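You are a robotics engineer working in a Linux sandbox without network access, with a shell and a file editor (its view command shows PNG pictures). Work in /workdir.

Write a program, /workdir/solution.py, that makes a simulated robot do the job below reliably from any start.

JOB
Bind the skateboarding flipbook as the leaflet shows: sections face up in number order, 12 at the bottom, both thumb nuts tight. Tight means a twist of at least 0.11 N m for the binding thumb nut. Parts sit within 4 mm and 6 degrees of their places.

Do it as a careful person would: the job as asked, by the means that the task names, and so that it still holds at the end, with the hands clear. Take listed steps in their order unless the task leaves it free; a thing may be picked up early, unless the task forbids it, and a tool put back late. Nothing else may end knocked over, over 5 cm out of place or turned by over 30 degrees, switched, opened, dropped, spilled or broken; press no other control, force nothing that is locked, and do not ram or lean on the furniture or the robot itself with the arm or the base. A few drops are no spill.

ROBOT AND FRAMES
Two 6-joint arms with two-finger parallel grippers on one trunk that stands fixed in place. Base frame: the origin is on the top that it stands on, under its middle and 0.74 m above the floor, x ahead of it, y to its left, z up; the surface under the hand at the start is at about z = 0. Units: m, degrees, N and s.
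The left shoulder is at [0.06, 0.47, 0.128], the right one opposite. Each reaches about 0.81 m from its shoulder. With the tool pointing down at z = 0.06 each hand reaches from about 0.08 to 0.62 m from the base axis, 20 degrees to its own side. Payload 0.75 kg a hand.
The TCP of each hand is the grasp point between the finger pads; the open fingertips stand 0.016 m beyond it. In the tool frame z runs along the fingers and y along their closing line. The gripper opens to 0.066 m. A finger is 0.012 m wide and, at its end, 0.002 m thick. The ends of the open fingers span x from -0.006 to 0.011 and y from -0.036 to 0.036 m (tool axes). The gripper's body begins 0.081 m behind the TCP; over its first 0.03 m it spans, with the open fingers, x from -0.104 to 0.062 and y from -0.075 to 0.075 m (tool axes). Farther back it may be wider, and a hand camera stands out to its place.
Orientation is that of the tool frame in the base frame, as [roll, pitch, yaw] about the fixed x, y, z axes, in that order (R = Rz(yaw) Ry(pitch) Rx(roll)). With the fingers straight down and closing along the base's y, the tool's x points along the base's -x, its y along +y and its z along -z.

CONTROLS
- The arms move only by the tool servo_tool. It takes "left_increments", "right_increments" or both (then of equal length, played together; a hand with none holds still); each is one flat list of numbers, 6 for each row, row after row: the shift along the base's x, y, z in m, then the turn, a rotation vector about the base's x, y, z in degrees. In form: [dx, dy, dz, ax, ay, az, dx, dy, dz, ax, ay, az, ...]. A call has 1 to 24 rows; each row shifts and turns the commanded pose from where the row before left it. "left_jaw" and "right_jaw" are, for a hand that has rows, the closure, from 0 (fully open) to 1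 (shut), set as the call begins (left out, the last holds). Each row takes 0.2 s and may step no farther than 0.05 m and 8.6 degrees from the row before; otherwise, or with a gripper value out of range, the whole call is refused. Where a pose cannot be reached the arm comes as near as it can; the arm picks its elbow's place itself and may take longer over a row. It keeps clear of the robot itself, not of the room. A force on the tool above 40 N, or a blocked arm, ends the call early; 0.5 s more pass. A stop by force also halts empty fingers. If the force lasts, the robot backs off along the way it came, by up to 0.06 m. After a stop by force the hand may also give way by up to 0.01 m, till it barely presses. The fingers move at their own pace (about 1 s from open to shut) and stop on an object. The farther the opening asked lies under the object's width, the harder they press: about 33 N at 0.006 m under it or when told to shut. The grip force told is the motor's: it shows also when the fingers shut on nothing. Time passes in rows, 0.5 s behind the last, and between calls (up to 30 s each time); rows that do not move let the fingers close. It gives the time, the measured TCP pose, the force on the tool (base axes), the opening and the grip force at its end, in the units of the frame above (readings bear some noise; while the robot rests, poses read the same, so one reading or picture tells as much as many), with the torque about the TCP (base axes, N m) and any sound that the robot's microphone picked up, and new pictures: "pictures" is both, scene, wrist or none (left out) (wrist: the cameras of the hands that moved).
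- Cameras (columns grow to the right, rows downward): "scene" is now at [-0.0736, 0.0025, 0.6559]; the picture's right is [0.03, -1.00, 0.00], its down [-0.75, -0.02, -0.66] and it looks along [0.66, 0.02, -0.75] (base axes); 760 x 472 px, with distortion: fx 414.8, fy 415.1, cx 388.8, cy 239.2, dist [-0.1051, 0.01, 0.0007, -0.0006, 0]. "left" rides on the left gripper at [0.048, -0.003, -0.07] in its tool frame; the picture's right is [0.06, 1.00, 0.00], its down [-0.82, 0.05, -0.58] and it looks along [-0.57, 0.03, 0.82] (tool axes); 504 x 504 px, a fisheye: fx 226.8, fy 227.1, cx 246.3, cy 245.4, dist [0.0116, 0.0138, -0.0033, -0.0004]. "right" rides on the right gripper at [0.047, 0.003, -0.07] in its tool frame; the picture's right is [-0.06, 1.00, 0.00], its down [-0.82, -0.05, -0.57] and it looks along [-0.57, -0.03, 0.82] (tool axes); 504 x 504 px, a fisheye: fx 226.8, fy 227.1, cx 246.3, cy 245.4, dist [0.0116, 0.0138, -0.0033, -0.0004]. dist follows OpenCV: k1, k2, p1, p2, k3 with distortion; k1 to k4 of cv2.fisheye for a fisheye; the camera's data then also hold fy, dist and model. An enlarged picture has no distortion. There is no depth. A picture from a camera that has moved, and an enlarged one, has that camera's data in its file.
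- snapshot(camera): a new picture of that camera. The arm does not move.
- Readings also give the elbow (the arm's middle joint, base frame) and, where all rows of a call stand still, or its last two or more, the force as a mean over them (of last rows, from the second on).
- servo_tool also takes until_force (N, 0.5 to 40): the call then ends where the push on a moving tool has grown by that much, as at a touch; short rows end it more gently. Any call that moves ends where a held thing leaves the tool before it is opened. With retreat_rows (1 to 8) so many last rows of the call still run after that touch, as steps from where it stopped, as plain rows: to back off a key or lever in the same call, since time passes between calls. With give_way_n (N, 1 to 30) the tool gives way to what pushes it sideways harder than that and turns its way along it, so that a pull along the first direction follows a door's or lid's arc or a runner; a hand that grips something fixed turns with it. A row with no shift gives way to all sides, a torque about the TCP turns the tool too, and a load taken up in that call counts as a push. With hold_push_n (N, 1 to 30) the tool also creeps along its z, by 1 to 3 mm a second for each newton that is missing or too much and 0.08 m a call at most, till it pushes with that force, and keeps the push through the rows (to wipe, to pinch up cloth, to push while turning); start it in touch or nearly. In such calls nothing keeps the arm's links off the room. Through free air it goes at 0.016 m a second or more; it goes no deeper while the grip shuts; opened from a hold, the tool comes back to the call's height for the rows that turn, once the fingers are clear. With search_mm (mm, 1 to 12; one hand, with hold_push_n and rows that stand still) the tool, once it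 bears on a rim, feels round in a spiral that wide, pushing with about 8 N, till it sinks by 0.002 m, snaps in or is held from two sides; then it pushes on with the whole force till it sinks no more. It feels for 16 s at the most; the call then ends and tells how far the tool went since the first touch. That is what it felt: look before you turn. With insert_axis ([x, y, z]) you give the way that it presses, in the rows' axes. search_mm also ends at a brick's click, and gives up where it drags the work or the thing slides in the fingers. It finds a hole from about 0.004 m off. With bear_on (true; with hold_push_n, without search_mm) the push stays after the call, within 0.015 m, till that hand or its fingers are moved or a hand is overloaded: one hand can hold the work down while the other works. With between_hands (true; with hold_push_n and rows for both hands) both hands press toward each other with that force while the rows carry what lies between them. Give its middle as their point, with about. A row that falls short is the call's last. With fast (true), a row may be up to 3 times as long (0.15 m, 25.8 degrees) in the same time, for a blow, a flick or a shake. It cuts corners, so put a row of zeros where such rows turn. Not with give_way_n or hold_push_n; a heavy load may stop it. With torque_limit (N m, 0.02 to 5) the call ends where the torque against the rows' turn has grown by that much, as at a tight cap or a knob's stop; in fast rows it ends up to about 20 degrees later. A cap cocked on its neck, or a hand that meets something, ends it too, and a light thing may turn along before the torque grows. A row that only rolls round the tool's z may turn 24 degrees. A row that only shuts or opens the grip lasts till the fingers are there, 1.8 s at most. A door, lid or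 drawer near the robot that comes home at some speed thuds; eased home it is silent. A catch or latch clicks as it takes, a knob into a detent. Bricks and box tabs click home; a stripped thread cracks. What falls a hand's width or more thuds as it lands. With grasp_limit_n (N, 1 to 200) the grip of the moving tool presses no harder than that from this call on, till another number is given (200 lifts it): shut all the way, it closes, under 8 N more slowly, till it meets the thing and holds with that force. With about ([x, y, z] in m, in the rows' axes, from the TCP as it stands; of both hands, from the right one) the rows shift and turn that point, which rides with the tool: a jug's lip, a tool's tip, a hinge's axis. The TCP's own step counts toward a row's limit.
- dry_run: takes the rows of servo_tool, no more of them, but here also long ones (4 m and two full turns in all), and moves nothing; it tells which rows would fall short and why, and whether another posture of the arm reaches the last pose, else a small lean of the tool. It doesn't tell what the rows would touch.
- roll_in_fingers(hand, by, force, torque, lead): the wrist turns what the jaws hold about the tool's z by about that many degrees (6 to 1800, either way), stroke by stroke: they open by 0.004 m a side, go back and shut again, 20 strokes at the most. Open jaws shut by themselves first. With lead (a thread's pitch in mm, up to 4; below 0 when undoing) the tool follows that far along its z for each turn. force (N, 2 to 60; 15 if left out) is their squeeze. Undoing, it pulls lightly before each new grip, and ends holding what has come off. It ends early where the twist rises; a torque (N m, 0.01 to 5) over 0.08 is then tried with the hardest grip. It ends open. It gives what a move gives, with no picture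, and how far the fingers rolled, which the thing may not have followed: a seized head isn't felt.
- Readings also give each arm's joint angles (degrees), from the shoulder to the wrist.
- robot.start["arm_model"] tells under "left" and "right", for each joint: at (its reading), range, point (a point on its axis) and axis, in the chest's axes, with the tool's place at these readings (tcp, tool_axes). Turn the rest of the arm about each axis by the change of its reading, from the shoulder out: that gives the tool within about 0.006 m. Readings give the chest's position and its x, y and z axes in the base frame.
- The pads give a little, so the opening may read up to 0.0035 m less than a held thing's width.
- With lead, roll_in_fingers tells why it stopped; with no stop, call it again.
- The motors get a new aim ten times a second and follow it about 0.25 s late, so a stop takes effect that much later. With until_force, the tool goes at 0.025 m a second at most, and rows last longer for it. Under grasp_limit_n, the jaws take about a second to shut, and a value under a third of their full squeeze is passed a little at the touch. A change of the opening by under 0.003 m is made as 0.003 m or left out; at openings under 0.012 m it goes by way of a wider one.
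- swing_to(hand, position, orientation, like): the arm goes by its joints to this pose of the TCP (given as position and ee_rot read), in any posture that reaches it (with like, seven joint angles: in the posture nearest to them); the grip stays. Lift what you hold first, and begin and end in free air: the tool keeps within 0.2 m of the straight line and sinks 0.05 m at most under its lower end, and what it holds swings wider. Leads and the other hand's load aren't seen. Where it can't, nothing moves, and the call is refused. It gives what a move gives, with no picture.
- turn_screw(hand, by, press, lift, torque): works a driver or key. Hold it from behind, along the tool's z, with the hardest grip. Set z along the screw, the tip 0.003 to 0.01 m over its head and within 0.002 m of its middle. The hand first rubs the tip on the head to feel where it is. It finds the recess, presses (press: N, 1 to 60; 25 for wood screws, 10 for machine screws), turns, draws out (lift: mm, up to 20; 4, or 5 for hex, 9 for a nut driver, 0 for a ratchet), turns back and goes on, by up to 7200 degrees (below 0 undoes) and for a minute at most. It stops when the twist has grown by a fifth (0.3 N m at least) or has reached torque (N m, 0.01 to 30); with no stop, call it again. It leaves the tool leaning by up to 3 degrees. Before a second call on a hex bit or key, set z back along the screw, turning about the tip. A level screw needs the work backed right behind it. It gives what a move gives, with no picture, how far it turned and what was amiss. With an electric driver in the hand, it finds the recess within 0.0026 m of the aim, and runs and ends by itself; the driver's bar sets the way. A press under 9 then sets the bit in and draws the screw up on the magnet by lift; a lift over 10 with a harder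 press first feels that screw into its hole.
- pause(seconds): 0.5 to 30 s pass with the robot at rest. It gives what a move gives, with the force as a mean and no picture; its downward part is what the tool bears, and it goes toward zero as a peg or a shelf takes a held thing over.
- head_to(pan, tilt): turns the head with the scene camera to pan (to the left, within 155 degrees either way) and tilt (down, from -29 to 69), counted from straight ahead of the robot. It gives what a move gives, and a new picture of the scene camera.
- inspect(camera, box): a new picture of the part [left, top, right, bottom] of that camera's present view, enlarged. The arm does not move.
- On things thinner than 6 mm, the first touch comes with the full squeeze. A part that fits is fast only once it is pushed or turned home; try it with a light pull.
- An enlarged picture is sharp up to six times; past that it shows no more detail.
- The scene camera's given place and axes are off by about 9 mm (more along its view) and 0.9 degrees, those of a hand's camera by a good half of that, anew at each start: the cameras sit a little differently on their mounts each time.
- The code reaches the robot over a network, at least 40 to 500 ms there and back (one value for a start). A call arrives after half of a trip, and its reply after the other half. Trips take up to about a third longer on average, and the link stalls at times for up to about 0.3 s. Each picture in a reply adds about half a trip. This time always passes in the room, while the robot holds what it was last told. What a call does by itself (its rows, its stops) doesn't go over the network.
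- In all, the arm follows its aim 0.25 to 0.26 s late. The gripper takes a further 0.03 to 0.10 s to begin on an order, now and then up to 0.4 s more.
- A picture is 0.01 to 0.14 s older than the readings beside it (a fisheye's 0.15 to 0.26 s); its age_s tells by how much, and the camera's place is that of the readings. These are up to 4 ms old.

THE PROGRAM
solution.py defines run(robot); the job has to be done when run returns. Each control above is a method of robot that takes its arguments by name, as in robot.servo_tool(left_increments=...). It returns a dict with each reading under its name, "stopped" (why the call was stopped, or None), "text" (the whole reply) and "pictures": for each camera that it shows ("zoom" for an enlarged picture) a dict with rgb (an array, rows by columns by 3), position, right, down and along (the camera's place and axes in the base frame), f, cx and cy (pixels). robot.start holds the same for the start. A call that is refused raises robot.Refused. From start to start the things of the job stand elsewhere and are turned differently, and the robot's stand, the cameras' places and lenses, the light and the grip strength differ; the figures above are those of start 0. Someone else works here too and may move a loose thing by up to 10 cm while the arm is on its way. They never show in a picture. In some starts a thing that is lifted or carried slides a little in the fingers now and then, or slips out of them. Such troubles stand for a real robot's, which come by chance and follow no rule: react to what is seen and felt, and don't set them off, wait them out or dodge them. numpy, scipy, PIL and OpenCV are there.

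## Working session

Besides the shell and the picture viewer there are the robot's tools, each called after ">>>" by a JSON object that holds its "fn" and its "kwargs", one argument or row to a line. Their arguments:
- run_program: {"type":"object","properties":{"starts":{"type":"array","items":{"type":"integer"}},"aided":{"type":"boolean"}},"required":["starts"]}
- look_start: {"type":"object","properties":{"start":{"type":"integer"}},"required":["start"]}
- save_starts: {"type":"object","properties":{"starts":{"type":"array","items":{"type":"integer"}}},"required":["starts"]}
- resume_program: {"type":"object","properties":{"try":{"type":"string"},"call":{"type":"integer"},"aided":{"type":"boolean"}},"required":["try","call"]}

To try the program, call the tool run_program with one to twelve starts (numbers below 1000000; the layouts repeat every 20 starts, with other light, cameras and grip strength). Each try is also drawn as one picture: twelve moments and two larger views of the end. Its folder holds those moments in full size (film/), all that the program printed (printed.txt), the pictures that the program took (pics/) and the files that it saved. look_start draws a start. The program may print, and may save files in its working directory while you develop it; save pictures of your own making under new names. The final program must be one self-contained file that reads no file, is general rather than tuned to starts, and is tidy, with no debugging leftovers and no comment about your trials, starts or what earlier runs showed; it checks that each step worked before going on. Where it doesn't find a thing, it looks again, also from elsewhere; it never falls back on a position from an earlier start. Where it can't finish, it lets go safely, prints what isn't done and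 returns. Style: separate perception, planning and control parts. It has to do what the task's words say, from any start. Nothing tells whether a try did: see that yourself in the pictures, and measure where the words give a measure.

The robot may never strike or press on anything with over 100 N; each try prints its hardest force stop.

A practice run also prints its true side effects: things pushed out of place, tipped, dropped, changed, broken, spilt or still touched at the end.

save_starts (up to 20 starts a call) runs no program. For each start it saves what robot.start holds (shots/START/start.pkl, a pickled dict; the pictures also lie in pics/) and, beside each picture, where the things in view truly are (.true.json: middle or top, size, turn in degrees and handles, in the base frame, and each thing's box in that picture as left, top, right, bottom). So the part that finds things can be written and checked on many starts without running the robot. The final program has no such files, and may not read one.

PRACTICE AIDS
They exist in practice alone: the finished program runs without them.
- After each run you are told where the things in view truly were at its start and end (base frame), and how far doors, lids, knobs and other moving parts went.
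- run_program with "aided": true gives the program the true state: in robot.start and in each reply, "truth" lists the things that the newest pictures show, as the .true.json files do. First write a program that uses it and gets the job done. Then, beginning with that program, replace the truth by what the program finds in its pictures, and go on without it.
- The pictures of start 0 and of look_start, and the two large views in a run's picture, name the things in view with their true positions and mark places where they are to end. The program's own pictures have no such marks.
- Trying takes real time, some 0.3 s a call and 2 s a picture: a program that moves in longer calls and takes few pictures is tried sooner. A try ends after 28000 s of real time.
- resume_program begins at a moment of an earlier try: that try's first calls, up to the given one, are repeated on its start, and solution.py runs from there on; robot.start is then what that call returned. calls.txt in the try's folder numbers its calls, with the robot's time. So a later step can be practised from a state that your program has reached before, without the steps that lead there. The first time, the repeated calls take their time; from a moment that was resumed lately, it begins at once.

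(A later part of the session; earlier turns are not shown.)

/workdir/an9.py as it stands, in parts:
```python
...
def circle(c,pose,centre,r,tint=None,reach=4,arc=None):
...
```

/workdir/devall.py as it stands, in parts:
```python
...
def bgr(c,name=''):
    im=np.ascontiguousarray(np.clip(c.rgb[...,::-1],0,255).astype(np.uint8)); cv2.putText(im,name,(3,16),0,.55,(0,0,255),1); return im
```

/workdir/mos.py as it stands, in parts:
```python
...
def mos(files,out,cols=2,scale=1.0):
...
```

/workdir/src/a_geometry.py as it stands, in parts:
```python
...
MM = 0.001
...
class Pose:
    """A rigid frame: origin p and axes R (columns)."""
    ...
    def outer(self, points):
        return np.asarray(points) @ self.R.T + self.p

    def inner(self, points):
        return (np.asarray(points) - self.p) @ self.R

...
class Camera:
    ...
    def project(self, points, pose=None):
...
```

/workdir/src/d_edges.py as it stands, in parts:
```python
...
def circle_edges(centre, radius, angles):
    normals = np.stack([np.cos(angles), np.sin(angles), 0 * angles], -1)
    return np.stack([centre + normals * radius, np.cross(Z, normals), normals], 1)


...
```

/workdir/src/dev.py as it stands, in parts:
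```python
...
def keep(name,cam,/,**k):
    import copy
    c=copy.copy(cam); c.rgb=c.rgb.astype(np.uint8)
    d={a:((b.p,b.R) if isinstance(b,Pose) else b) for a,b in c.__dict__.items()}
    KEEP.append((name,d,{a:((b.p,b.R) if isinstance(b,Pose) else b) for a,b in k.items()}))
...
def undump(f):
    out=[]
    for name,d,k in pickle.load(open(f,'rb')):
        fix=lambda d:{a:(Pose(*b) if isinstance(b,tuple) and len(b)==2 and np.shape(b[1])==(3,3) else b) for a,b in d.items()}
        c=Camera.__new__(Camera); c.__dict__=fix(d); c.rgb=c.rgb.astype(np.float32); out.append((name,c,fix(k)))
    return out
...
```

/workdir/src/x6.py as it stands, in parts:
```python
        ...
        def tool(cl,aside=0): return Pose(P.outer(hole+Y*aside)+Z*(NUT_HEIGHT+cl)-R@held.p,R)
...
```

```bash
cd /workdir; cat src/d_edges.py src/e_survey.py
```

```text
# ---------------------------------------------------------------- perception: outlines

FINGER_TIP = np.array([[8.6, 0.1, 14.6], [-1.5, -0.2, 13.9]]) * MM  # its corners, y from the pad's plane
FINGER_BACK, FINGER_FRONT = np.array([0.34, 1, -1.93]), np.array([-0.368, 0.104, -1])
HOLE_PITCH, HOLE_RADIUS, PART_WIDTH = 37 * MM, 3 * MM, 56 * MM
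HOLES = np.array([-X, X]) * HOLE_PITCH / 2


def circle_edges(centre, radius, angles):
    normals = np.stack([np.cos(angles), np.sin(angles), 0 * angles], -1)
    return np.stack([centre + normals * radius, np.cross(Z, normals), normals], 1)


class Shape:
    """A flat part. Its frame lies on its top face between the holes, y toward the spine."""

    def __init__(self, length, thickness, spine, colour, tint):
        self.length, self.thickness, self.spine = length * MM, thickness * MM, spine * MM
        self.colour = colour
        self.tint = np.array(tint, float)  # the colour channel mix in which it outshines the mat
        self.middle = Y * (self.spine - self.length / 2)

    def outline(self, eye, step=3 * MM):
        """Points, tangents and outward normals of the silhouette seen from a point of its frame."""
        edges = []
        for normal in (X, -X, Y, -Y):
            half, extent = (PART_WIDTH / 2, self.length / 2)[::1 if normal[0] else -1]
            centre, tangent = self.middle + normal * half, np.cross(Z, normal)
            if (eye - centre) @ normal > 0:
                centre = centre - Z * self.thickness
            for along in np.linspace(2 * MM - extent, extent - 2 * MM, int(2 * extent / step) + 2):
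                edges.append([centre + tangent * along, tangent, normal])
        return np.array(edges)

    def rims(self, eye):
        """The same for the silhouettes of the two holes."""
        edges = np.vstack([circle_edges(hole, HOLE_RADIUS, np.linspace(0, 2 * np.pi, 16, endpoint=False)) for hole in HOLES])
        edges[:, 2] *= -1
        edges[((eye - edges[:, 0]) * edges[:, 2]).sum(1) > 0, 0, 2] -= self.thickness
        return edges


SECTION = Shape(104, 2.5, 10, "white", (1, 0, 0))
COVER = Shape(104, 2, 10, "brown", (1.3, -1.3, 0))
BAR = Shape(18, 4, 9, "black", (1, -1.5, 0.5))


def finger_corners(opening, sign):
    flip = np.array([1, sign, 1])
    near, far = (FINGER_TIP + Y * opening / 2) * flip
    return near, far, FINGER_BACK * flip, FINGER_FRONT * flip


def finger_outline(opening):
    edges = []
    for sign in (-1, 1):
        near, far, back, front = finger_corners(opening, sign)
        for start, way, length, normal in ((near, back, 22, Z), (near, far - near, 9, -sign * Y), (far, front, 22, -sign * Y)):
            first = 4 if way is back else 1
            edges += [[start + unit(way) * s * MM, unit(way), normal] for s in np.linspace(first, length, 14)]
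    return np.array(edges)


def hidden_by_gripper(camera, points, margin=0.015):
    """Which points a hand's camera sees behind its fingers or the gripper's body."""
    if not hasattr(camera, "tool"):
        return np.zeros(np.shape(points)[:-1], bool)
    eye = camera.tool.inner(camera.pose.p)
    rays = unit(camera.tool.inner(points) - eye)
    hidden = rays[..., 2] < 0.3
    for sign in (-1, 1):
        near, far, back, front = finger_corners(camera.opening, sign)
        inside = near + (unit(back) + unit(front)) * 10 * MM - eye
        planes = unit(np.cross([near - eye, near - eye, far - eye], [back, far - near, front]))
        planes *= np.sign(planes @ inside)[:, None]
        hidden |= (rays @ planes.T > -margin).all(-1)
    return hidden


def find_steps(camera, pixels, normals, tint, reach):
    """Where, along each outward normal, the tinted picture falls most steeply, and by how much."""
    along = np.arange(-reach - 1, reach + 1.01, 0.25)
    profiles = camera.colours(pixels[:, None] + normals[:, None] * along[None, :, None])
    falls, logs = profiles[:, :-8] - profiles[:, 8:], np.log(profiles + 20)
    ratios = logs[:, :-8] - logs[:, 8:]
    if tint is None:
        falls, ratios = np.linalg.norm(falls, axis=-1) / 1.5, np.linalg.norm(ratios, axis=-1)
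    else:
        falls, ratios = falls @ tint, ratios @ tint
    along = along[4:-4]
    falls = falls * (np.abs(along - along[ratios.argmax(1)][:, None]) < 2)
    height = falls.max(1)
    weight = np.clip(falls - 0.5 * height[:, None], 0, None)
    return (weight * along).sum(1) / (weight.sum(1) + 1e-9), height


def fit_outline(camera, pose, edges, tint, spread, reaches, least=15, masked=True, halo=0.0, within=1.0):
    """Moves a pose, within a prior spread (mm, degrees; its own axes), till its edges lie on the picture's.

    All edges may seem shifted outward alike, by about halo pixels.
    Returns the pose and the share of the visible edge points that agree with it."""
    start, spread, x = pose, np.array(spread, float), np.zeros(7)
    agreed = 0.0
    for reach in reaches:
        points = pose.outer(edges[:, 0])
        pixels = camera.project(points)
        tangents = unit(camera.project(pose.outer(edges[:, 0] + edges[:, 1] * 0.2 * MM)) - pixels)
        normals = tangents[:, ::-1] * [1, -1]
        outward = camera.project(pose.outer(edges[:, 0] + edges[:, 2] * 0.2 * MM)) - pixels
        normals *= np.sign((normals * outward).sum(1))[:, None]
        seen = camera.sees(pixels, reach + 2)
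        if masked:
            seen &= ~hidden_by_gripper(camera, points)
        offsets, heights = find_steps(camera, pixels, normals, tint, reach)
        use = seen & (heights > least)
        if use.sum() < 10:
            return pose, 0.0
        found = (pixels + normals * offsets[:, None])[use]
        scale = max(0.4 * within, reach / 6)

        def moved(x):
            return start @ Pose(x[:3] * spread[:3] * MM, turn(x[3:6] * spread[3:]))

        def misses(x):
            return ((camera.project(moved(x).outer(edges[use, 0])) - found) * normals[use]).sum(1) + x[6] * halo

        def cost(x):
            miss = misses(x) / scale
            return np.r_[np.sign(miss) * np.sqrt(np.log1p(miss ** 2)), x]

        x = least_squares(cost, x, diff_step=None, max_nfev=25, xtol=1e-4, ftol=1e-4).x
        pose = moved(x)
        agreed = (np.abs(misses(x)) < within).sum() / seen.sum()
    return pose, agreed


def search_outline(camera, pose, edges, turns, shifts, gap=0.5 * MM):
    """Among these turns and shifts of a pose, the one whose edges meet the most contrast."""
    logs = np.log(cv2.GaussianBlur(camera.rgb, (0, 0), 1.0) + 20)
    best = (-1, pose)
    for vector in turns:
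        turned = pose @ Pose(R=turn(vector))
        sides = [turned.outer(edges[:, 0] + edges[:, 2] * side) + (shifts @ pose.R.T)[:, None] for side in (-gap, gap)]
        inner, outer = (np.float32(camera.project(points)) for points in sides)
        inside, outside = (cv2.remap(logs, p[..., 0], p[..., 1], cv2.INTER_LINEAR, borderMode=cv2.BORDER_REPLICATE)
                           for p in (inner, outer))
        contrast = np.abs(inside - outside).max(-1)
        scores = (camera.sees(inner) * contrast / (contrast + 0.08)).mean(1)
        if scores.max() > best[0]:
            best = scores.max(), turned.moved(pose.R @ shifts[scores.argmax()])
    return best[1]


def grid(xs, ys, zs):
    return np.stack(np.meshgrid(xs, ys, zs), -1).reshape(-1, 3).astype(float)


def locate_camera(camera, sections):
    """The true pose of a hand's camera from the sections on the mat, or None."""
    pivot, edges = Pose(camera.pose.p), []
    for pose in sections:
        way = camera.pose.p - pose.outer(SECTION.middle)
        if way[2] > 0.5 * np.linalg.norm(way):
            own = SECTION.outline(pose.inner(camera.pose.p), 6 * MM)
            edges.append(np.stack([pivot.inner(pose.outer(own[:, 0])), own[:, 1] @ pose.R.T, own[:, 2] @ pose.R.T], 1))
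    if len(edges) < 3:
        return None
    fitted, agreed = fit_outline(camera, pivot, np.vstack(edges), SECTION.tint, [15] * 3 + [4] * 3, (24, 16, 10, 6, 3, 3), 35)
    log("  camera", len(edges), round(agreed, 2))
    return pivot @ fitted.inverse() @ camera.pose if agreed > 0.55 else None


def locate_fingers(camera):
    """The camera's mount in the tool frame from the silhouettes of the fingers, and how well they fit."""
    edges = finger_outline(camera.opening)
    shade = np.log(cv2.GaussianBlur(camera.rgb[..., 1], (0, 0), 1.5) + 10)
    shifts = np.stack(np.meshgrid(*[np.arange(-16, 16.1, 1.0) * MM] * 3), -1).reshape(-1, 1, 3)

    def shades(step):
        pixels = camera.project(camera.tool.outer(edges[::3, 0] + edges[::3, 2] * step + shifts))
        return map_coordinates(shade, np.moveaxis(pixels, -1, 0)[::-1], order=0, mode="nearest")

    contrast = np.minimum(shades(1.2 * MM) - shades(-1.2 * MM), 0.8).mean(1)
    guess = camera.tool @ Pose(shifts[contrast.argmax(), 0])
    fitted, agreed = fit_outline(camera, guess, edges, np.array([0, -1.0, 0]), [3] * 3 + [0.6] * 3, (8, 4, 3), 12, False)
    return fitted.inverse() @ camera.pose, agreed


def fit_arm(hand, sightings, mount):
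    """Joint offsets, stand and camera mount that explain the camera's true poses."""
    spread = np.array([3] * 6 + [15] * 3 + [0.7] * 2 + [0.3] * 3 + [0.5] * 3)

    def model(x):
        x = x * spread
        return Chain(hand.side, x[:11]), TIPS.moved(x[11:14] * MM, x[14:]) @ TIPS.inverse() @ mount

    def misses(x):
        chain, mounted = model(x)
        errors = [(chain.tool(q) @ mounted).to(pose) for q, pose in sightings]
        return np.r_[np.ravel(np.array(errors) / ([0.6 * MM] * 3 + [0.15] * 3)), x]

    result = least_squares(misses, np.zeros(len(spread)), loss="soft_l1", f_scale=2.0)
    log("  arm", result.x * spread, "rms", np.sqrt(np.mean(result.fun[:-len(spread)] ** 2)))
    return model(result.x)


# ---------------------------------------------------------------- perception: finding things

MAT_TOP, PAD_TOP = 9 * MM, 17 * MM  # the parts are laid out on low pads on the mat
MAT_COLOUR = np.array([95.0, 130, 115])
DIGIT_STROKES = {  # pen strokes of the printed digits in mm: right, down
    "0": [[0, 3, -2, 4.5, -2.7, 8.2, -2, 12, 0, 13.4, 2, 12, 2.7, 8.2, 2, 4.5, 0, 3]],
    "1": [[-2.3, 6.9, 1.4, 3, 1.4, 13.4]],
    "2": [[-2.5, 4, 0, 2.9, 2, 4, 2.1, 6.5, -3, 13.1, 3, 13.1]],
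    "3": [[-2.6, 4.1, 0, 2.9, 2.1, 4.2, 1.8, 6.9, -0.6, 7.8, 2.2, 8.5, 2.7, 11.2, 0.2, 13.2, -2.6, 12]],
    "4": [[-1.2, 3, -2, 9.5, 1.8, 9.5], [1.9, 6.5, 1.9, 13.4]],
    "5": [[2.4, 3.4, -2.2, 3, -2.2, 7.2, 0.9, 7, 2.8, 9.4, 2, 12.2, 0, 13.2, -2.6, 11.9]],
    "6": [[0.9, 3, -1.4, 6.5, -2.2, 10.6, -1.5, 12.8, 0.2, 13.4, 2.2, 11.5, 1.8, 9, 0, 8.2, -2, 9]],
    "7": [[-3.5, 3, 1.4, 4, 0.9, 13.5], [-1.8, 7.2, 3.4, 7.2]],
    "8": [[0, 3, -2.4, 4.5, -1.8, 6.8, 2, 9.5, 2.2, 12.2, 0, 13.5, -2.4, 12, -2, 9.5, 1.8, 6.8, 2.2, 4.5, 0, 3]],
    "9": [[1.8, 7.4, -0.5, 8.2, -2.2, 6.4, -1.8, 3.8, 0.5, 3, 1.9, 3.9, 1.9, 13.5]],
}
NUMBERS = range(1, 13)


def disc(diameter):
    return cv2.getStructuringElement(cv2.MORPH_ELLIPSE, (int(diameter) | 1,) * 2)


def blobs(mask, speck, gap):
    """Outlines of a mask's patches, with gaps and specks under these sizes in pixels removed."""
    mask = cv2.morphologyEx(mask.astype(np.uint8), cv2.MORPH_CLOSE, disc(gap))
    outlines = cv2.findContours(mask, cv2.RETR_EXTERNAL, cv2.CHAIN_APPROX_NONE)[0]
    cv2.drawContours(mask, outlines, -1, 1, cv2.FILLED)
    mask = cv2.morphologyEx(mask, cv2.MORPH_OPEN, disc(speck))
    return cv2.findContours(mask, cv2.RETR_EXTERNAL, cv2.CHAIN_APPROX_NONE)[0]


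class TopView:
    """A picture laid flat on a level plane, one pixel to a millimetre, and sorted by colour."""

    def __init__(self, camera, centre, half):
        self.camera, self.corner = camera, np.array(centre, float) - [*half, 0]
        xs, ys = (np.arange(0, 2 * h, MM) for h in half)
        rgb, seen = camera.flatten(level(self.corner), xs, ys)
        seen &= ~hidden_by_gripper(camera, self.corner + np.stack(np.broadcast_arrays(xs[:, None], ys, 0.0), -1))
        red, green, blue = np.moveaxis(cv2.GaussianBlur(rgb, (0, 0), 0.8) + 4, -1, 0)
        mat = seen & (green > 1.14 * red) & (green > 40)
        self.on_mat = np.zeros(mat.shape, np.uint8)
        wide = cv2.morphologyEx(mat.astype(np.uint8), cv2.MORPH_OPEN, disc(9)) > 0
        if wide.sum() > 500:
            border = cv2.boxPoints(cv2.minAreaRect(np.argwhere(wide)[:, ::-1].astype(np.int32)))
            cv2.fillConvexPoly(self.on_mat, np.int32(border), 1)
            gain = MAT_COLOUR / np.median(np.stack([red, green, blue], -1)[wide], 0)
            red, green, blue = red * gain[0], green * gain[1], blue * gain[2]
        other = seen & ~mat & (self.on_mat > 0)
        warmth, yellowness = (red - blue) / (red + blue), (green - blue) / (green + blue)
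        self.masks = {
            "white": other & (warmth < 0.1) & (green > 135),
            "brown": other & (warmth > 0.13) & (yellowness < 0.3) & (red > 1.08 * green),
            "black": other & (np.abs(warmth) < 0.11) & (green < 95),
            "brass": other & (yellowness > 0.24) & (red < 1.33 * green),
        }

    def place(self, pixel):
        return self.corner + np.array([pixel[1], pixel[0], 0]) * MM

    def rectangles(self, colour, speck=9):
        """Middle, yaw of the long side from the base's y, length and width of each patch."""
        found = []
        for outline in blobs(self.masks[colour], speck, 3):
            middle, (across, down), angle = cv2.minAreaRect(outline)
            yaw = -angle if across > down else 90 - angle
            found.append((self.place(middle), (yaw + 90) % 180 - 90, max(across, down) * MM, min(across, down) * MM))
        return found

    def parts(self, shape):
        """Rough poses of the patches that have a part's colour and size."""
        size = np.sort([shape.length, PART_WIDTH])[::-1]
        found = []
        for middle, yaw, *sides in self.rectangles(shape.colour):
            if (np.abs(sides - size) < 0.14 * size + 5 * MM).all():
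                yaw = yaw if shape.length > PART_WIDTH else yaw % 180 - 90
                found.append(level(middle, yaw) @ Pose(-shape.middle))
        return found

    def nuts(self):
        found = []
        for outline in blobs(self.masks["brass"], 11, 5):
            middle, radius = cv2.minEnclosingCircle(outline)
            if 6 < radius < 17:
                found.append(self.place(middle))
        return found

    def jig(self):
        """The jig's middle and yaw, or None."""
        for middle, yaw, length, width in self.rectangles("brown", 25):
            if 108 * MM < length < 140 * MM and 68 * MM < width < 100 * MM:
                return level(middle, yaw)
        return None


def spine_ahead(camera, pose, shape):
    """The pose of an outline, turned round if its holes show at the other end."""
    other = pose @ level(2 * shape.middle, 180)

    def holes(pose):
        ring = np.array([X, Y, -X, -Y])
        inner, outer = (camera.colours(camera.project(pose.outer(HOLES[:, None] + ring * radius))) @ shape.tint
                        for radius in (1 * MM, 6 * MM))
        return np.median(outer - inner)

    return other if shape is not BAR and holes(other) > holes(pose) else pose


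def number_template(number):
    picture = np.zeros((128, 160), np.float32)
    digits = str(number)
    for place, digit in enumerate(digits):
        for stroke in DIGIT_STROKES[digit]:
            points = np.reshape(stroke, (-1, 2)) + [10 + 6.4 * (place - (len(digits) - 1) / 2), 0]
            cv2.polylines(picture, [np.int32(points * 8)], False, 1.0, 11)
    return cv2.GaussianBlur(cv2.resize(picture, None, fx=0.25, fy=0.25, interpolation=cv2.INTER_AREA), (0, 0), 0.7)[2:]


def read_number(camera, pose):
    """How well the print on a section matches each of the numbers."""
    rgb, _ = camera.flatten(pose, np.arange(28, 10, -0.5) * MM, np.arange(-73, -97, -0.5) * MM)
    shade = rgb[..., 0] / (np.percentile(rgb[:, :40, 0], 75) + 1)
    ink = np.float32(np.clip(0.95 - shade, 0, None))
    ink[:3], ink[:, 40:] = 0, 0
    return np.array([cv2.matchTemplate(ink, number_template(n), cv2.TM_CCOEFF_NORMED).max() for n in NUMBERS])


class Head:
    """The scene camera, which looks over the whole mat."""

    SEEMING_TOP = PAD_TOP - 2 * MM  # their shaded sides make the sections seem smaller, and so lower

    def __init__(self, robot):
        self.robot, self.correction, self.wide = robot, Pose(), None

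    def camera(self, picture):
        camera = Camera(picture)
        camera.pose = self.correction @ camera.given
        return camera

    def overview(self, pan=0, tilt=55):
        self.wide = self.camera(self.robot.head_to(pan=pan, tilt=tilt)["pictures"]["scene"])
        return TopView(self.wide, [0.38, 0, PAD_TOP + 3 * MM], (0.3, 0.56))

    def look_closely(self, point):
        half = np.array([1, 0.62]) * max(63, self.wide.f[0] * 0.085 / np.linalg.norm(point - self.wide.pose.p))
        middle = np.clip(self.wide.project(point), half, self.wide.rgb.shape[1::-1] - half)
        box = np.r_[middle - half, middle + half].tolist()
        return self.camera(self.robot.inspect(camera="scene", box=box)["pictures"]["zoom"])

    @staticmethod
    def measure(camera, pose, shape, height_spread):
        edges = shape.outline(pose.inner(camera.pose.p))
        pose, agreed = fit_outline(camera, pose, edges, shape.tint, [15, 15, height_spread, 0.02, 0.02, 3], (20, 12, 6, 3, 3), 15)
        return spine_ahead(camera, level(pose.p, pose.yaw), shape), agreed

    def straighten(self, cameras, poses):
        """Corrects the camera's height and tilt so that these sections come to lie on their pads."""
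        points = np.array([self.measure(c, p, SECTION, 15)[0].outer(SECTION.middle) for c, p in zip(cameras, poses)])
        middle = points.mean(0)
        terms = np.c_[np.ones(len(points)), points[:, :2] - middle[:2]]
        height, rise_x, rise_y = least_squares(lambda x: (terms @ x - points[:, 2]) / MM, [middle[2], 0, 0], loss="soft_l1").x
        plane = Pose([*middle[:2], height], turn(np.degrees([rise_y, -rise_x, 0])))
        change = Pose([*middle[:2], self.SEEMING_TOP]) @ plane.inverse()
        self.correction = change @ self.correction
        for camera in cameras + [self.wide]:
            camera.pose = self.correction @ camera.given
        return TopView(self.wide, [0.38, 0, PAD_TOP + 3 * MM], (0.3, 0.56))
```

```bash
cd /workdir; cat src/f_close.py src/g_plan.py src/h_job.py
```

```text
# ---------------------------------------------------------------- perception: close views

POST_TOP, POST_RADIUS, POST_CHAMFER = 66.7 * MM, 2.5 * MM, 1 * MM
BRASS_TINT = np.array([-0.5, 1.3, -0.8])


def brassiness(rgb):
    logs = np.log(rgb + 10)
    return np.minimum(logs @ [-0.7, 1, -0.3], logs @ [0, 0.6, -0.6] - 0.15)


def find_posts(camera, guess, reach):
    """The pose midway between the posts' tips, searched within reach of a guess, or None."""
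    pitch = 0.25 * MM
    xs, ys = (np.arange(-half, half, pitch) for half in (HOLE_PITCH / 2 + reach + 6 * MM, reach + 6 * MM))
    shade = cv2.morphologyEx(brassiness(camera.flatten(guess, xs, ys)[0]), cv2.MORPH_CLOSE, disc(15))  # fills the glare
    radius = np.hypot(*np.mgrid[-18:19, -18:19]) * pitch
    spot, ring = radius < 2.3 * MM, (radius > 3 * MM) & (radius < 4.5 * MM)
    response = cv2.filter2D(shade, -1, spot / spot.sum() - ring / ring.sum())
    rows, columns = np.nonzero((response == cv2.dilate(response, disc(17))) & (response > 0.05))
    peaks, strength = np.stack([xs[rows], ys[columns], 0 * xs[rows]], -1), response[rows, columns]
    apart = peaks[None] - peaks[:, None]
    paired = (np.abs(apart[..., 0] - HOLE_PITCH) < 3.5 * MM) & (np.abs(apart[..., 1]) < 5 * MM)
    if not paired.any():
        return None
    first, second = np.unravel_index((paired * np.minimum(strength[None], strength[:, None])).argmax(), paired.shape)
    way = apart[first, second]
    pose = guess @ level((peaks[first] + peaks[second]) / 2, np.degrees(np.arctan2(way[1], way[0])))
    pose.p = camera.pose.p + (pose.p - camera.pose.p) * HOLE_PITCH / np.linalg.norm(way)
    away = HOLES - pose.inner(camera.pose.p)
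    edges = np.vstack([circle_edges(hole - Z * POST_CHAMFER, POST_RADIUS, np.arctan2(y, x) + np.radians(np.linspace(-100, 100, 21)))
                       for hole, (x, y, _) in zip(HOLES, away)])
    scale = camera.f[0] * MM / np.linalg.norm(away[0])
    pose, agreed = fit_outline(camera, pose, edges, BRASS_TINT, [2, 2, 4, 0.01, 0.01, 3], (1.2 * scale, 0.6 * scale, 0.6 * scale), 4, halo=1.5)
    log("  posts", np.minimum(strength[first], strength[second]).round(2), round(agreed, 2))
    return pose if agreed > 0.75 else None


def fit_lying(camera, pose, shape):
    """A part that lies about level near a pose, or None."""
    pose, agreed = fit_outline(camera, pose, shape.outline(pose.inner(camera.pose.p)), shape.tint,
                               [6, 6, 3, 0.1, 0.1, 3], (16, 10, 6, 3, 3), 10, halo=0.5)
    log("  lying", round(agreed, 2))
    return level(pose.p, pose.yaw) if agreed > 0.7 else None


def fit_held(camera, held, shape, slide=8, pivot=12):
    """The pose in the tool frame of a part that may have slid (mm) and pivoted (degrees) from a guess, or None."""
    across, up = Y * np.sign(held.R[1, 0]), unit(held.R[:, 2] * [1, 0, 1])
    pose = camera.tool @ Pose(held.p * [1, 0, 1], np.c_[across, np.cross(up, across), up])
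    eye = pose.inner(camera.pose.p)
    edges = np.vstack([shape.outline(eye, 4 * MM), shape.rims(eye)])
    shifts = grid([-0.4, 0.4], np.arange(-slide, slide + 0.1, 0.5), np.arange(-0.75 * slide, slide, 1.5)) * MM
    pose = search_outline(camera, pose, edges, grid(np.arange(-pivot, pivot + 1, 3), 0, 0), shifts)
    eye = pose.inner(camera.pose.p)
    edges = np.vstack([shape.outline(eye, 2 * MM), shape.rims(eye)])
    pose, agreed = fit_outline(camera, pose, edges, None, [0.7, 0.7, 1.5, 3, 0.6, 0.8], (5, 3, 3), 5)
    log("  held", round(agreed, 2), held.to(camera.tool.inverse() @ pose) / [MM, MM, MM, 1, 1, 1])
    return camera.tool.inverse() @ pose if agreed > 0.5 else None


NUT_HEIGHT, NUT_RADIUS, NUT_BORE = 13 * MM, 9 * MM, 2.85 * MM
NUT_TINT = np.array([1.0, 0, -1])


def fit_nut(camera, pose, reach, height_spread):
    """The middle of a nut's top face, searched within reach (mm) of a guess, or None."""
    angles = np.linspace(0, 2 * np.pi, 32, endpoint=False)
    edges = np.vstack([circle_edges(-Z * 0.7 * MM, NUT_RADIUS, angles), circle_edges(0 * Z, NUT_BORE, angles) * [[1], [1], [-1]]])
    across = np.arange(-reach, reach + 0.1, 0.6)
    pose = search_outline(camera, pose, edges, [0 * Z], grid(across, across, 0) * MM)
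    scale = camera.f[0] * MM / np.linalg.norm(pose.p - camera.pose.p)
    pose, agreed = fit_outline(camera, pose, edges, NUT_TINT, [2, 2, height_spread, 0.3, 0.3, 0.01],
                               (scale, 0.6 * scale), 8, halo=1.0, within=0.3 * scale)
    log("  nut", round(agreed, 2), pose.p / MM)
    return pose if agreed > 0.6 else None
# ---------------------------------------------------------------- planning

LEAN = 20  # degrees by which the fingers point away from their own shoulder
GRIP_DEPTH = 7.5 * MM  # of the fingers' lowest corner under a part's top
CARRY_HEIGHT = 100 * MM
JIG_FLOOR, JIG_RIM = 25 * MM, 31 * MM
CALIBRATION_VIEWS = (  # ahead of and outward from the mat's middle, height, lean, yaw
    (0, 0.3, 0.09, 20, 0), (0, 0.25, 0.14, 20, 0), (0.09, 0.19, 0.11, 25, 0), (-0.09, 0.25, 0.13, 10, -60),
    (-0.09, 0.2, 0.1, 0, 0), (-0.07, 0.1, 0.13, 0, 0), (-0.07, 0.1, 0.13, 20, 0))


def attitude(hand, lean, yaw=0.0):
    """Fingers down and closing along x, with the camera on the side away from the shoulder."""
    s = hand.chain.sign
    return turn(Z * yaw) @ turn(X * s * lean) @ np.array([[0, s, 0], [s, 0, 0], [0, 0, -1.0]])


def parking_pose(hand):
    return Pose([0.28, -0.36 * hand.chain.sign, 0.22], attitude(hand, 10))


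def calibration_poses(hand, middle):
    out = -hand.chain.sign
    return [Pose([middle[0] + ahead, middle[1] + out * aside, z], attitude(hand, lean, yaw * out))
            for ahead, aside, z, lean, yaw in CALIBRATION_VIEWS]


def grip_pose(hand, part, lean=LEAN, depth=GRIP_DEPTH):
    """The tool pose that takes a flat part by its long edges, in line with its holes."""
    corners = FINGER_TIP * [1, 0, 1] @ attitude(hand, lean).T
    return part @ Pose([0, -corners[:, 1].mean(), -depth - corners[:, 2].min()], attitude(hand, lean))


def finger_height(tool):
    return tool.outer(FINGER_TIP * [1, 0, 1])[:, 2].min()


def at_height(tool, height):
    return tool.moved(Z * (height - finger_height(tool)))


def choose_grip(hands, part, posts):
    """The hand and lean that reach both the part and the posts with most to spare."""
    def merit(choice):
        hand, lean = choice
        poses = [grip_pose(hand, pose, lean) for pose in (part, posts)]
        spare = min(hand.chain.margin(pose) for pose in poses + [at_height(pose, CARRY_HEIGHT) for pose in poses])
        return min(spare, 8) - 0.1 * abs(lean - LEAN) - 5 * np.linalg.norm(part.p - hand.chain.shoulder)

    return max(((hand, lean) for hand in hands for lean in (0, 10, 20, 30)), key=merit)


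# ---------------------------------------------------------------- the job

class Unfinished(Exception):
    pass


class Part:
    def __init__(self, name, shape, number=None):
        self.name, self.shape, self.number, self.pose = name, shape, number, None


class Binder:
    def __init__(self, robot):
        self.head = Head(robot)
        self.hands = [Hand(robot, "left"), Hand(robot, "right")]
        self.parts = [Part(f"section {n}", SECTION, n) for n in reversed(NUMBERS)]
        self.parts += [Part("front cover", COVER), Part("spine bar", BAR)]
        self.stack_top = JIG_FLOOR
        self.busy = set(self.hands)
        self.posts = {}  # as each hand sees them

    def park(self, but=None):
        for hand in self.hands:
            if hand in self.busy and hand is not but:
                hand.travel(at_height(hand.pose, max(finger_height(hand.pose), CARRY_HEIGHT)), parking_pose(hand))
        self.busy = {but}

    def hover(self, hand, pose):
        """Takes a hand across at carrying height and down to a pose."""
        self.park(but=hand)
        hand.travel(*[at_height(p, max(finger_height(p), CARRY_HEIGHT)) for p in (hand.pose, pose)], pose, rest=2)

    def survey(self):
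        self.park()
        head = self.head
        rough = head.overview().parts(SECTION)
        cameras = [head.look_closely(pose.outer(SECTION.middle)) for pose in rough]
        view = head.straighten(cameras, rough)
        better = view.parts(SECTION)
        poses = [head.measure(c, min(better, key=lambda q: np.linalg.norm(q.p - p.p)), SECTION, 0.01)[0] for c, p in zip(cameras, rough)]
        scores = np.array([read_number(c, p) for c, p in zip(cameras, poses)])
        for found, number in zip(*linear_sum_assignment(-scores)):
            self.parts[11 - number].pose = poses[found]
        for part in self.parts[12:]:
            pose = view.parts(part.shape)[0]
            pose.p[2] = PAD_TOP + part.shape.thickness
            part.pose = head.measure(head.look_closely(pose.outer(part.shape.middle)), pose, part.shape, 0.01)[0]
        self.nuts = view.nuts()
        self.jig = level([*view.jig().outer(-SECTION.middle)[:2], POST_TOP], np.median([p.yaw for p in poses]))

    def calibrate(self, hand):
        sections = [part.pose for part in self.parts if part.shape is SECTION]
        sightings, mounts = [], []
        self.park(but=hand)
        for pose in calibration_poses(hand, np.mean([p.outer(SECTION.middle) for p in sections], 0)):
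            hand.travel(pose, rest=2)
            camera = hand.look()
            mount, agreed = locate_fingers(camera)
            if agreed > 0.8:
                mounts.append(hand.told_mount.to(mount))
            place = locate_camera(camera, sections)
            if place is not None:
                sightings.append((camera.q, place))
        hand.chain, hand.mount = fit_arm(hand, sightings, hand.told_mount.moved(*np.split(np.median(mounts, 0), 2)))
        hand.travel(grip_pose(hand, self.jig.moved([0, -0.02, 0.025])), rest=2)
        self.posts[hand] = find_posts(hand.look_closely(self.jig.p), self.jig, 20 * MM)
        log("posts", hand.side, self.jig.to(self.posts[hand]) / UNITS)

    def pick(self, hand, part, lean):
        """Takes a part up. Returns its pose in the tool frame, or None."""
        self.hover(hand, grip_pose(hand, part.pose, lean).moved(Z * 35 * MM))
        camera = hand.look()
        pose = fit_lying(camera, part.pose, part.shape)
        if pose is None:
            keep("absent", camera, part=part.pose, name=part.name)
            return None
        log("card", part.pose.to(pose) / UNITS)
        part.pose = pose
        grip = grip_pose(hand, pose, lean)
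        hand.settle(grip.moved(Z * 10 * MM), 1.2 * MM)
        hand.sink(grip)
        log("down", hand.miss(grip) / UNITS)
        hand.hold(6, opening=0, grasp_limit_n=15)
        held = hand.pose.inverse() @ pose
        if abs(hand.opening - PART_WIDTH) < 3 * MM and not hand.travel(at_height(grip, CARRY_HEIGHT), rest=2):
            camera = hand.look()
            keep("lifted", camera, held=held, name=part.name)
            return fit_held(camera, held, part.shape, 12, 36)
        return None

    def thread(self, hand, part, held):
        """Lowers a held part over the posts and lets it go. Returns whether it came so far."""
        shape = part.shape

        def tool_for(clearance, aside=0.0):
            return self.posts[hand] @ Pose([0, aside, shape.thickness + clearance]) @ held.inverse()

        def look():
            camera = hand.look_closely((hand.pose @ held).p)
            keep("look", camera, held=held, name=part.name, posts=self.posts[hand])
            return camera, fit_held(camera, held, shape)

        self.hover(hand, tool_for(20 * MM, -22 * MM))
        for attempt in range(6):
            hand.approach(tool_for(5 * MM, -22 * MM))
            camera, held = look()
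            if held is None:
                return False
            posts = find_posts(camera, self.posts[hand], 5 * MM)
            if posts is not None and abs(posts.p[2] - self.posts[hand].p[2]) < 3 * MM:
                log("posts", self.posts[hand].to(posts) / UNITS, posts.p / MM)
                self.posts[hand] = level(posts.p + Z * 0.6 * (self.posts[hand].p - posts.p), posts.yaw)
            hand.travel(tool_for(14 * MM), rest=0)
            ok = hand.settle(tool_for(3 * MM))
            log("over", ok, hand.miss(tool_for(3 * MM)) / UNITS)
            hand.sink(tool_for(-4.5 * MM))
            log("on", hand.miss(tool_for(-4.5 * MM)) / UNITS, hand.reply[hand.side + "_contact_force"])
            camera, held = look()
            if held is None:
                return False
            sunk = self.posts[hand].p[2] + shape.thickness - (camera.tool @ held).outer(HOLES)[:, 2]
            log("sunk", sunk / MM, tr(part.name))
            if sunk.min() > 2.2 * MM:
                hand.sink(at_height(hand.pose, max(JIG_RIM, self.stack_top + 1.5 * MM)), 0)
                hand.hold(4, opening=FULL_OPENING)
                return True
            log("RETRY")
            hand.travel(hand.pose.moved(Z * 20 * MM), step=8 * MM)
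            hand.travel(tool_for(20 * MM, -22 * MM), rest=0)
        return False

    def stack(self, part):
        hand, lean = choose_grip(self.hands, part.pose, self.jig)
        log("==", part.name, hand.side, lean, watch.n, watch.clock)
        watch.held = part.name
        held = self.pick(hand, part, lean)
        if held is None or not self.thread(hand, part, held):
            log("LOST", hand.opening, tr(part.name))
            keep("lost", hand.look())
            raise Unfinished(part.name)
        self.stack_top += part.shape.thickness
        hand.travel(at_height(hand.pose, CARRY_HEIGHT), rest=2)
        camera = hand.look()
        keep("done", camera, name=part.name, posts=self.posts[hand], top=self.stack_top)
        log("done", tr(part.name))


def run(robot):
    watch(robot)
    binder = Binder(robot)
    try:
        binder.survey()
        for hand in binder.hands:
            binder.calibrate(hand)
        for part in binder.parts:
            binder.stack(part)
        binder.park()
        save_state(binder)
    except Unfinished as error:
        print("Not done:", error)
    finally:
        dump()
```

```bash
cd /workdir; cat src/dev.py; cat src/x6.py; cat mk.sh mkres.sh devall.py
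```

```text
import pickle
np.set_printoptions(precision=2,suppress=True,linewidth=170)
KEEP=[]
LOG=[]
def log(*a): LOG.append(' '.join(str(x) for x in a))
def keep(name,cam,/,**k):
    import copy
    c=copy.copy(cam); c.rgb=c.rgb.astype(np.uint8)
    d={a:((b.p,b.R) if isinstance(b,Pose) else b) for a,b in c.__dict__.items()}
    KEEP.append((name,d,{a:((b.p,b.R) if isinstance(b,Pose) else b) for a,b in k.items()}))
def dump():
    pickle.dump(KEEP,open('keep.pkl','wb')); open('log.txt','w').write('\n'.join(LOG)+'\n')
def undump(f):
    out=[]
    for name,d,k in pickle.load(open(f,'rb')):
        fix=lambda d:{a:(Pose(*b) if isinstance(b,tuple) and len(b)==2 and np.shape(b[1])==(3,3) else b) for a,b in d.items()}
        c=Camera.__new__(Camera); c.__dict__=fix(d); c.rgb=c.rgb.astype(np.float32); out.append((name,c,fix(k)))
    return out
UNITS=np.array([MM,MM,MM,1,1,1])
WORDS='one two three four five six seven eight nine ten eleven twelve'.split()
SEEN={}
def short(n):
    return 'section %d'%(WORDS.index(n.split()[-1])+1) if n.startswith('card section') else n
def watch(robot):
    for name in ('servo_tool','snapshot','inspect','head_to','roll_in_fingers','pause'):
        def wrap(f,name=name):
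            def g(**k):
                r=f(**k); watch.n+=1; watch.clock=r.get('clock',watch.clock)
                if r.get('sound') : log('SOUND',watch.n,r['sound'])
                if r.get('stopped'): log('STOPPED',watch.n,r['stopped'])
                nuts=[]; moved=[]
                for t in r.get('truth') or []:
                    n=short(t['name'])
                    if 'nut' in n: nuts.append(t); continue
                    o=SEEN.get(n)
                    if o is not None and n!=watch.held and np.linalg.norm(np.array(o['centre'])-t['centre'])>.0035: moved.append((n,o['centre'],t['centre'],t['yaw'],t['tilt']))
                    SEEN[n]=t
                if moved: log('MOVED',watch.n,len(moved),*moved[0])
                if nuts: watch.nuts=[(t['centre'],t['yaw'],t['tilt']) for t in nuts]
                return r
            return g
        setattr(robot,name,wrap(getattr(robot,name)))
    watch.n=0; watch.held=None; watch.clock=0; watch.nuts=[]
def tr(name):
    t=SEEN.get(name); return t and (t['centre'],t['yaw'],t['tilt'])
def save_state(b):
    P=lambda p:(p.p.tolist(),p.R.tolist())
    d=dict(n=watch.n,jig=P(b.jig),nuts=[list(map(float,n)) for n in b.nuts],corr=P(b.head.correction),top=b.stack_top,
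      hands=[dict(errors=h.chain.errors.tolist(),aim=h.aim.tolist(),sags=[(a.tolist(),c.tolist()) for a,c in h.sags],told=P(h.told_mount),mount=P(h.mount),posts=P(b.posts[h])) for h in b.hands])
    open('state.txt','w').write(repr(d)); log('STATE',watch.n)
def load_state(b,d):
    b.jig=Pose(*d['jig']); b.nuts=[np.array(n) for n in d['nuts']]; b.head.correction=Pose(*d['corr']); b.stack_top=d['top']; b.busy=set()
    for h,e in zip(b.hands,d['hands']):
        h.chain=Chain(h.side,e['errors']); h.aim=np.array(e['aim']); h.sags=[(np.array(a),np.array(c)) for a,c in e['sags']]
        h.look(); h.told_mount=Pose(*e['told']); h.mount=Pose(*e['mount']); b.posts[h]=Pose(*e['posts'])
def log(*a): print(*a)
def run(robot):
    watch(robot); b=Binder(robot); load_state(b,STATE); h=b.hands[1]
    try:
        nut=b.nuts[0].copy(); nut[2]=.022
        R=attitude(h,0)
        b.hover(h,Pose(nut+Z*.035,R)); h.hold(1,opening=.036)
        p=fit_nut(h.look_closely(nut,60),level(nut),10,.3)
        g=Pose(p.p+Z*.006,R); h.settle(g.moved(Z*.012),.5*MM); h.sink(g); print('down',h.miss(g)/UNITS)
        h.hold(6,opening=0,grasp_limit_n=20); print(h.opening,h.reply['right_gripper_force']); held=h.pose.inverse()@p
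        P=b.posts[h]; hole=HOLES[0]
        def tool(cl,aside=0): return Pose(P.outer(hole+Y*aside)+Z*(NUT_HEIGHT+cl)-R@held.p,R)
        b.hover(h,tool(.02,-.02)); h.approach(tool(.005,-.02))
        c=h.look_closely(P.p,100); keep('beside',c); n=fit_nut(c,c.tool@held,4,1); print('held',held.p/MM,c.tool.inner(n.p)/MM); held=c.tool.inverse()@n
        q=find_posts(c,P,.005); print('posts',q and P.to(q)/UNITS); P=q or P
        h.travel(tool(.014),rest=0); print(h.settle(tool(.003)),h.miss(tool(.003))/UNITS)
        h.sink(tool(-.004)); print('on',h.miss(tool(-.004))/UNITS,h.reply['right_contact_force'],watch.nuts,watch.n)
        c=h.look_closely(P.p,100); keep('on',c); n=fit_nut(c,c.tool@held,4,1)
        for i in range(3):
            p0=h.pose; r=h.take(robot.roll_in_fingers(hand='right',by=360,force=15,torque=.16,lead=.8))
            print({k:v for k,v in r.items() if k not in robot.start and k!='truth'},p0.to(h.pose)/UNITS,h.opening,r['clock'],r['right_contact_force'],r['right_ft_torque'])
            keep('rolled',h.look_closely(P.p,100)); print(watch.nuts)
        print(r['text'][:700])
    finally: dump()
#!/bin/bash
cd /workdir/src && cat a_geometry.py b_kinematics.py c_control.py d_edges.py e_survey.py f_close.py g_plan.py h_job.py dev.py "$@" > ../solution.py
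#!/bin/bash
# mkres.sh rundir experiment
cd /workdir; echo "STATE=$(cat runs/$1/state.txt)" > src/state.py; ./mk.sh state.py $2
exec(''.join(open('/workdir/src/'+f).read() for f in ('a_geometry.py','b_kinematics.py','c_control.py','d_edges.py','e_survey.py','f_close.py','g_plan.py','h_job.py','dev.py')))
from mos import mos
def log(*a): print(*a)
def bgr(c,name=''):
    im=np.ascontiguousarray(np.clip(c.rgb[...,::-1],0,255).astype(np.uint8)); cv2.putText(im,name,(3,16),0,.55,(0,0,255),1); return im
```

```bash
cd /workdir; ls runs runs/016*; cat runs/016*/calls.txt | tail -45 | cut -c1-260; cat runs/016*/printed.txt | cut -c1-600
```

```text
runs:
002_start1
003_start0
004_start0
005_start0
006_start0
006_start1
006_start2
007_start1
007_start2
008_start0
008_start8
009_start0
010_start0
010_start3
011_start21
011_start22
011_start27
011_start34
011_start35
011_start36
011_start37
011_start38
012_start0
012_start1
012_start2
012_start3
013_start0
013_start1
013_start2
013_start3
013_start4
013_start5
013_start6
013_start7
014_start7
015_start0
016_start0

runs/016_start0:
calls.txt
film
film.png
keep.pkl
log.txt
pics
printed.txt
solution.py
436 615.9 s servo_tool
437 616.0 s inspect
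438 618.0 s servo_tool
439 619.4 s servo_tool
440 619.5 s snapshot
441 622.4 s servo_tool
442 623.4 s servo_tool
443 624.5 s servo_tool
444 628.1 s servo_tool
445 630.9 s servo_tool
446 631.0 s inspect
447 632.9 s servo_tool
448 634.7 s servo_tool
449 635.9 s servo_tool
450 637.5 s servo_tool
451 640.1 s servo_tool
452 643.0 s servo_tool
453 644.8 s servo_tool
454 644.9 s inspect
455 646.0 s servo_tool
456 647.9 s servo_tool
457 649.3 s servo_tool
458 650.5 s servo_tool
459 651.5 s servo_tool
460 653.4 s servo_tool
461 655.5 s servo_tool
462 656.6 s servo_tool
463 658.4 s servo_tool
464 660.4 s servo_tool
465 661.6 s servo_tool
466 663.4 s servo_tool
467 664.8 s servo_tool
468 666.0 s servo_tool
469 667.2 s servo_tool
470 668.4 s servo_tool
471 669.4 s servo_tool
472 670.4 s servo_tool
473 671.8 s servo_tool
474 671.9 s inspect
475 730.3 s roll_in_fingers
476 730.4 s inspect
477 732.5 s roll_in_fingers
478 732.7 s inspect
479 734.8 s roll_in_fingers
480 734.9 s inspect
  nut 1.0 [411.49 -71.29  21.84]
down [ 1.11  0.58  0.07 -0.05 -0.25  0.11]
0.016 18.7
  nut 0.61 [285.29 -32.5   94.01]
held [0.8  1.48 4.12] [-0.65  0.15  3.88]
  posts 0.23 0.98
posts [ 0.24  1.32 -0.23  0.    0.    0.23]
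MOVED 25 14 section 1 [0.31, -0.049, 0.054] [0.312, -0.049, 0.061] -93.0 5
False [ 0.55 -0.94  0.43 -0.38  0.04  0.2 ]
on [ 0.86 -1.34 -5.88 -0.38  0.04  0.11] [-4.6, -10.3, 11.9] [([0.291, -0.007, 0.08], -159.0, 5), ([0.344, -0.142, 0.016], -50.0, 0)] 32
  nut 0.16 [281.71  -4.18  80.16]
STOPPED 34 the grip shut on nothing
MOVED 34 8 section 1 [0.309, -0.048, 0.06] [0.314, -0.05, 0.058] -92.0 5
{'left_mean force': [0.18, -0.02, 0.09], 'right_mean force': [-0.37, 1.13, 0.67], 'fingers rolled': 1.0, 'strokes': 1} [-2.43  2.53 15.05 -0.27  1.76 60.95] 0.0 730.3 [-1.5, -0.8, 0.4] [-0.02, 0.1, -0.01]
[([0.298, -0.009, 0.08], -162.0, 5), ([0.344, -0.142, 0.016], -50.0, 0)]
STOPPED 36 the jaws are shut, and hold nothing
{'left_mean force': [0.2, -0.09, -0.01], 'right_mean force': [-1.31, -0.48, 0.2], 'fingers rolled': 0.0, 'strokes': 0} [-0.1 -0.   0.  -0.   0.  -0. ] 0.0 732.5 [-1.7, -0.2, -0.5] [0.05, 0.05, 0.01]
[([0.298, -0.009, 0.08], -162.0, 5), ([0.344, -0.142, 0.016], -50.0, 0)]
STOPPED 38 the jaws are shut, and hold nothing
{'left_mean force': [0.11, -0.07, -0.2], 'right_mean force': [-1.19, -0.21, -0.03], 'fingers rolled': 0.0, 'strokes': 0} [-0.1  0.1  0.  -0.   0.   0. ] 0.0 734.8 [-1.1, -0.8, 0.0] [0.01, 0.09, 0.01]
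[([0.298, -0.009, 0.08], -162.0, 5), ([0.344, -0.142, 0.016], -50.0, 0)]
clock: 734.8
left_position: [0.2863, 0.3673, 0.2288]
left_ee_rot: [178.4, -7.5, -90.8]
left_contact_force: [-0.1, -0.7, 0.3]
left_mean force: [0.11, -0.07, -0.2]
left_ft_torque: [0.03, 0.0, -0.02]
left_grip_width: 0.0655
left_gripper_force: 0.0
left_joint angles: [18.2, -21.7, 0.0, 112.1, 7.7, 88.9, 107.2]
left_elbow: [0.007, 0.4871, 0.4291]
right_position: [0.289, 0.0024, 0.0975]
right_ee_rot: [-179.0, 3.3, 151.1]
right_contact_force: [-1.1, -0.8, 0.0]
right_mean force: [-1.19, -0.21, -0.03]
right_ft_torque: [0.01, 0.09, 0.01]
right_grip_width: 0.0
right_gripper_force: 26.2
right_joint angles: [65.4, 37.8, 0.0, 58.3, -3.2, 85.2, 94.6]
right_elbow: [0.1561, -0.2602, 0.3292]
chest position: [
```

View /workdir/pics/a.png

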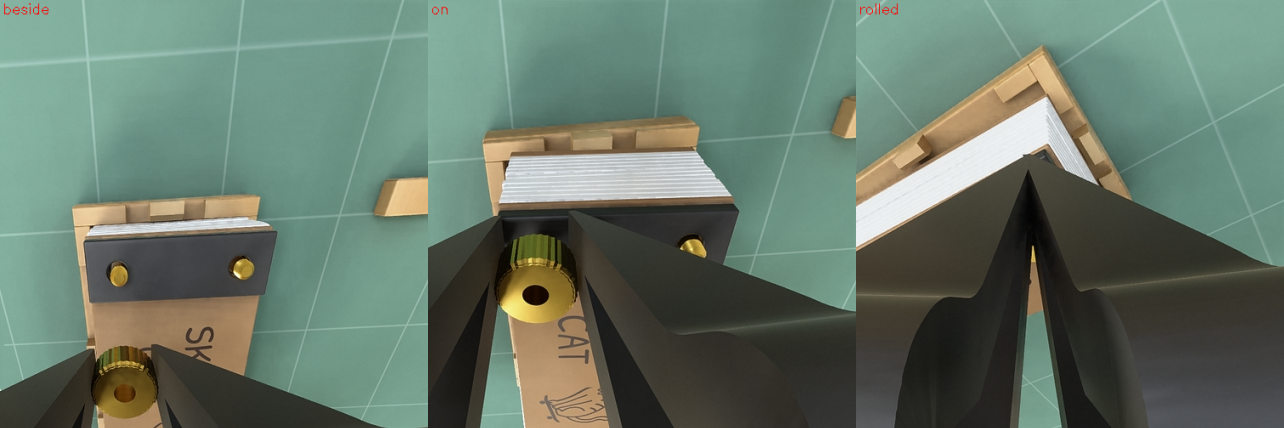

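View /workdir/start0/pics/000_scene.png

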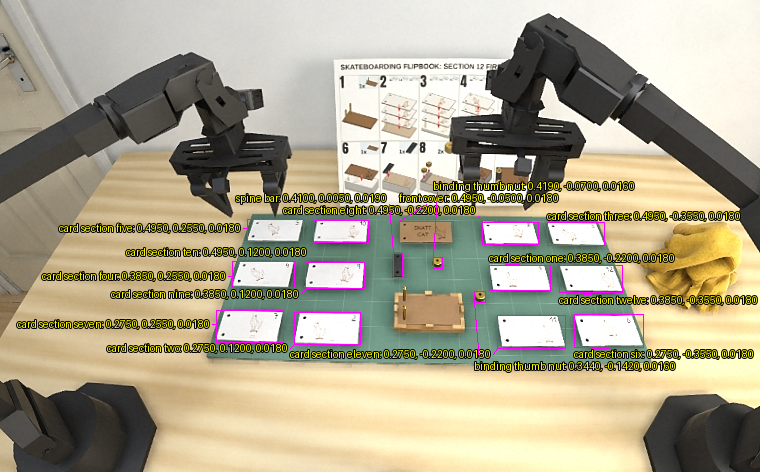

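```bash
cd /workdir; cat > n1.py <<'E'
exec(open('devall.py').read())
K=undump('runs/016_start0/keep.pkl')
out=[]
for name,c,k in K[:2]:
    print(name,c.rgb.shape,c.f,c.c,c.tool.inner(c.pose.p)/MM)
    for held in ([0.8,0,4.12],[-0.65,0.15,3.88]):
        pose=c.tool@Pose(np.array(held)*MM,np.diag([1,-1,-1]))
        px=c.project(pose.p); x0,y0=int(px[0])-110,int(px[1])-130
        im=cv2.copyMakeBorder(bgr(c),0,200,0,0,0)[y0:y0+220,max(x0,0):max(x0,0)+220]; x0=max(x0,0)
        im=cv2.resize(im,None,fx=3,fy=3,interpolation=cv2.INTER_CUBIC)
        a=np.linspace(0,2*np.pi,48)
        for z,r in ((-.7,9),(0,2.85),(-12.3,9)):
            for p in c.project(pose.outer(circle_edges(Z*z*MM,r*MM,a)[:,0])):
                cv2.circle(im,tuple(np.int32((p-[x0,y0]+.5)*3)),1,(0,0,255),-1)
        out.append(im)
mos(out,'pics/a.png',2,.8)
E
python3 n1.py; ls runs/016_start0/film
```

```text
beside (504, 504, 3) [376.7 376.7] [144.2 483.6] [ 44.72   2.52 -68.43]
on (504, 504, 3) [448.4 448.4] [125.2 341.6] [ 44.72   2.52 -68.43]
00_620s.png
01_620s.png
02_653s.png
03_653s.png
04_653s.png
05_653s.png
06_730s.png
07_730s.png
08_730s.png
09_730s.png
10_735s.png
11_735s.png
```

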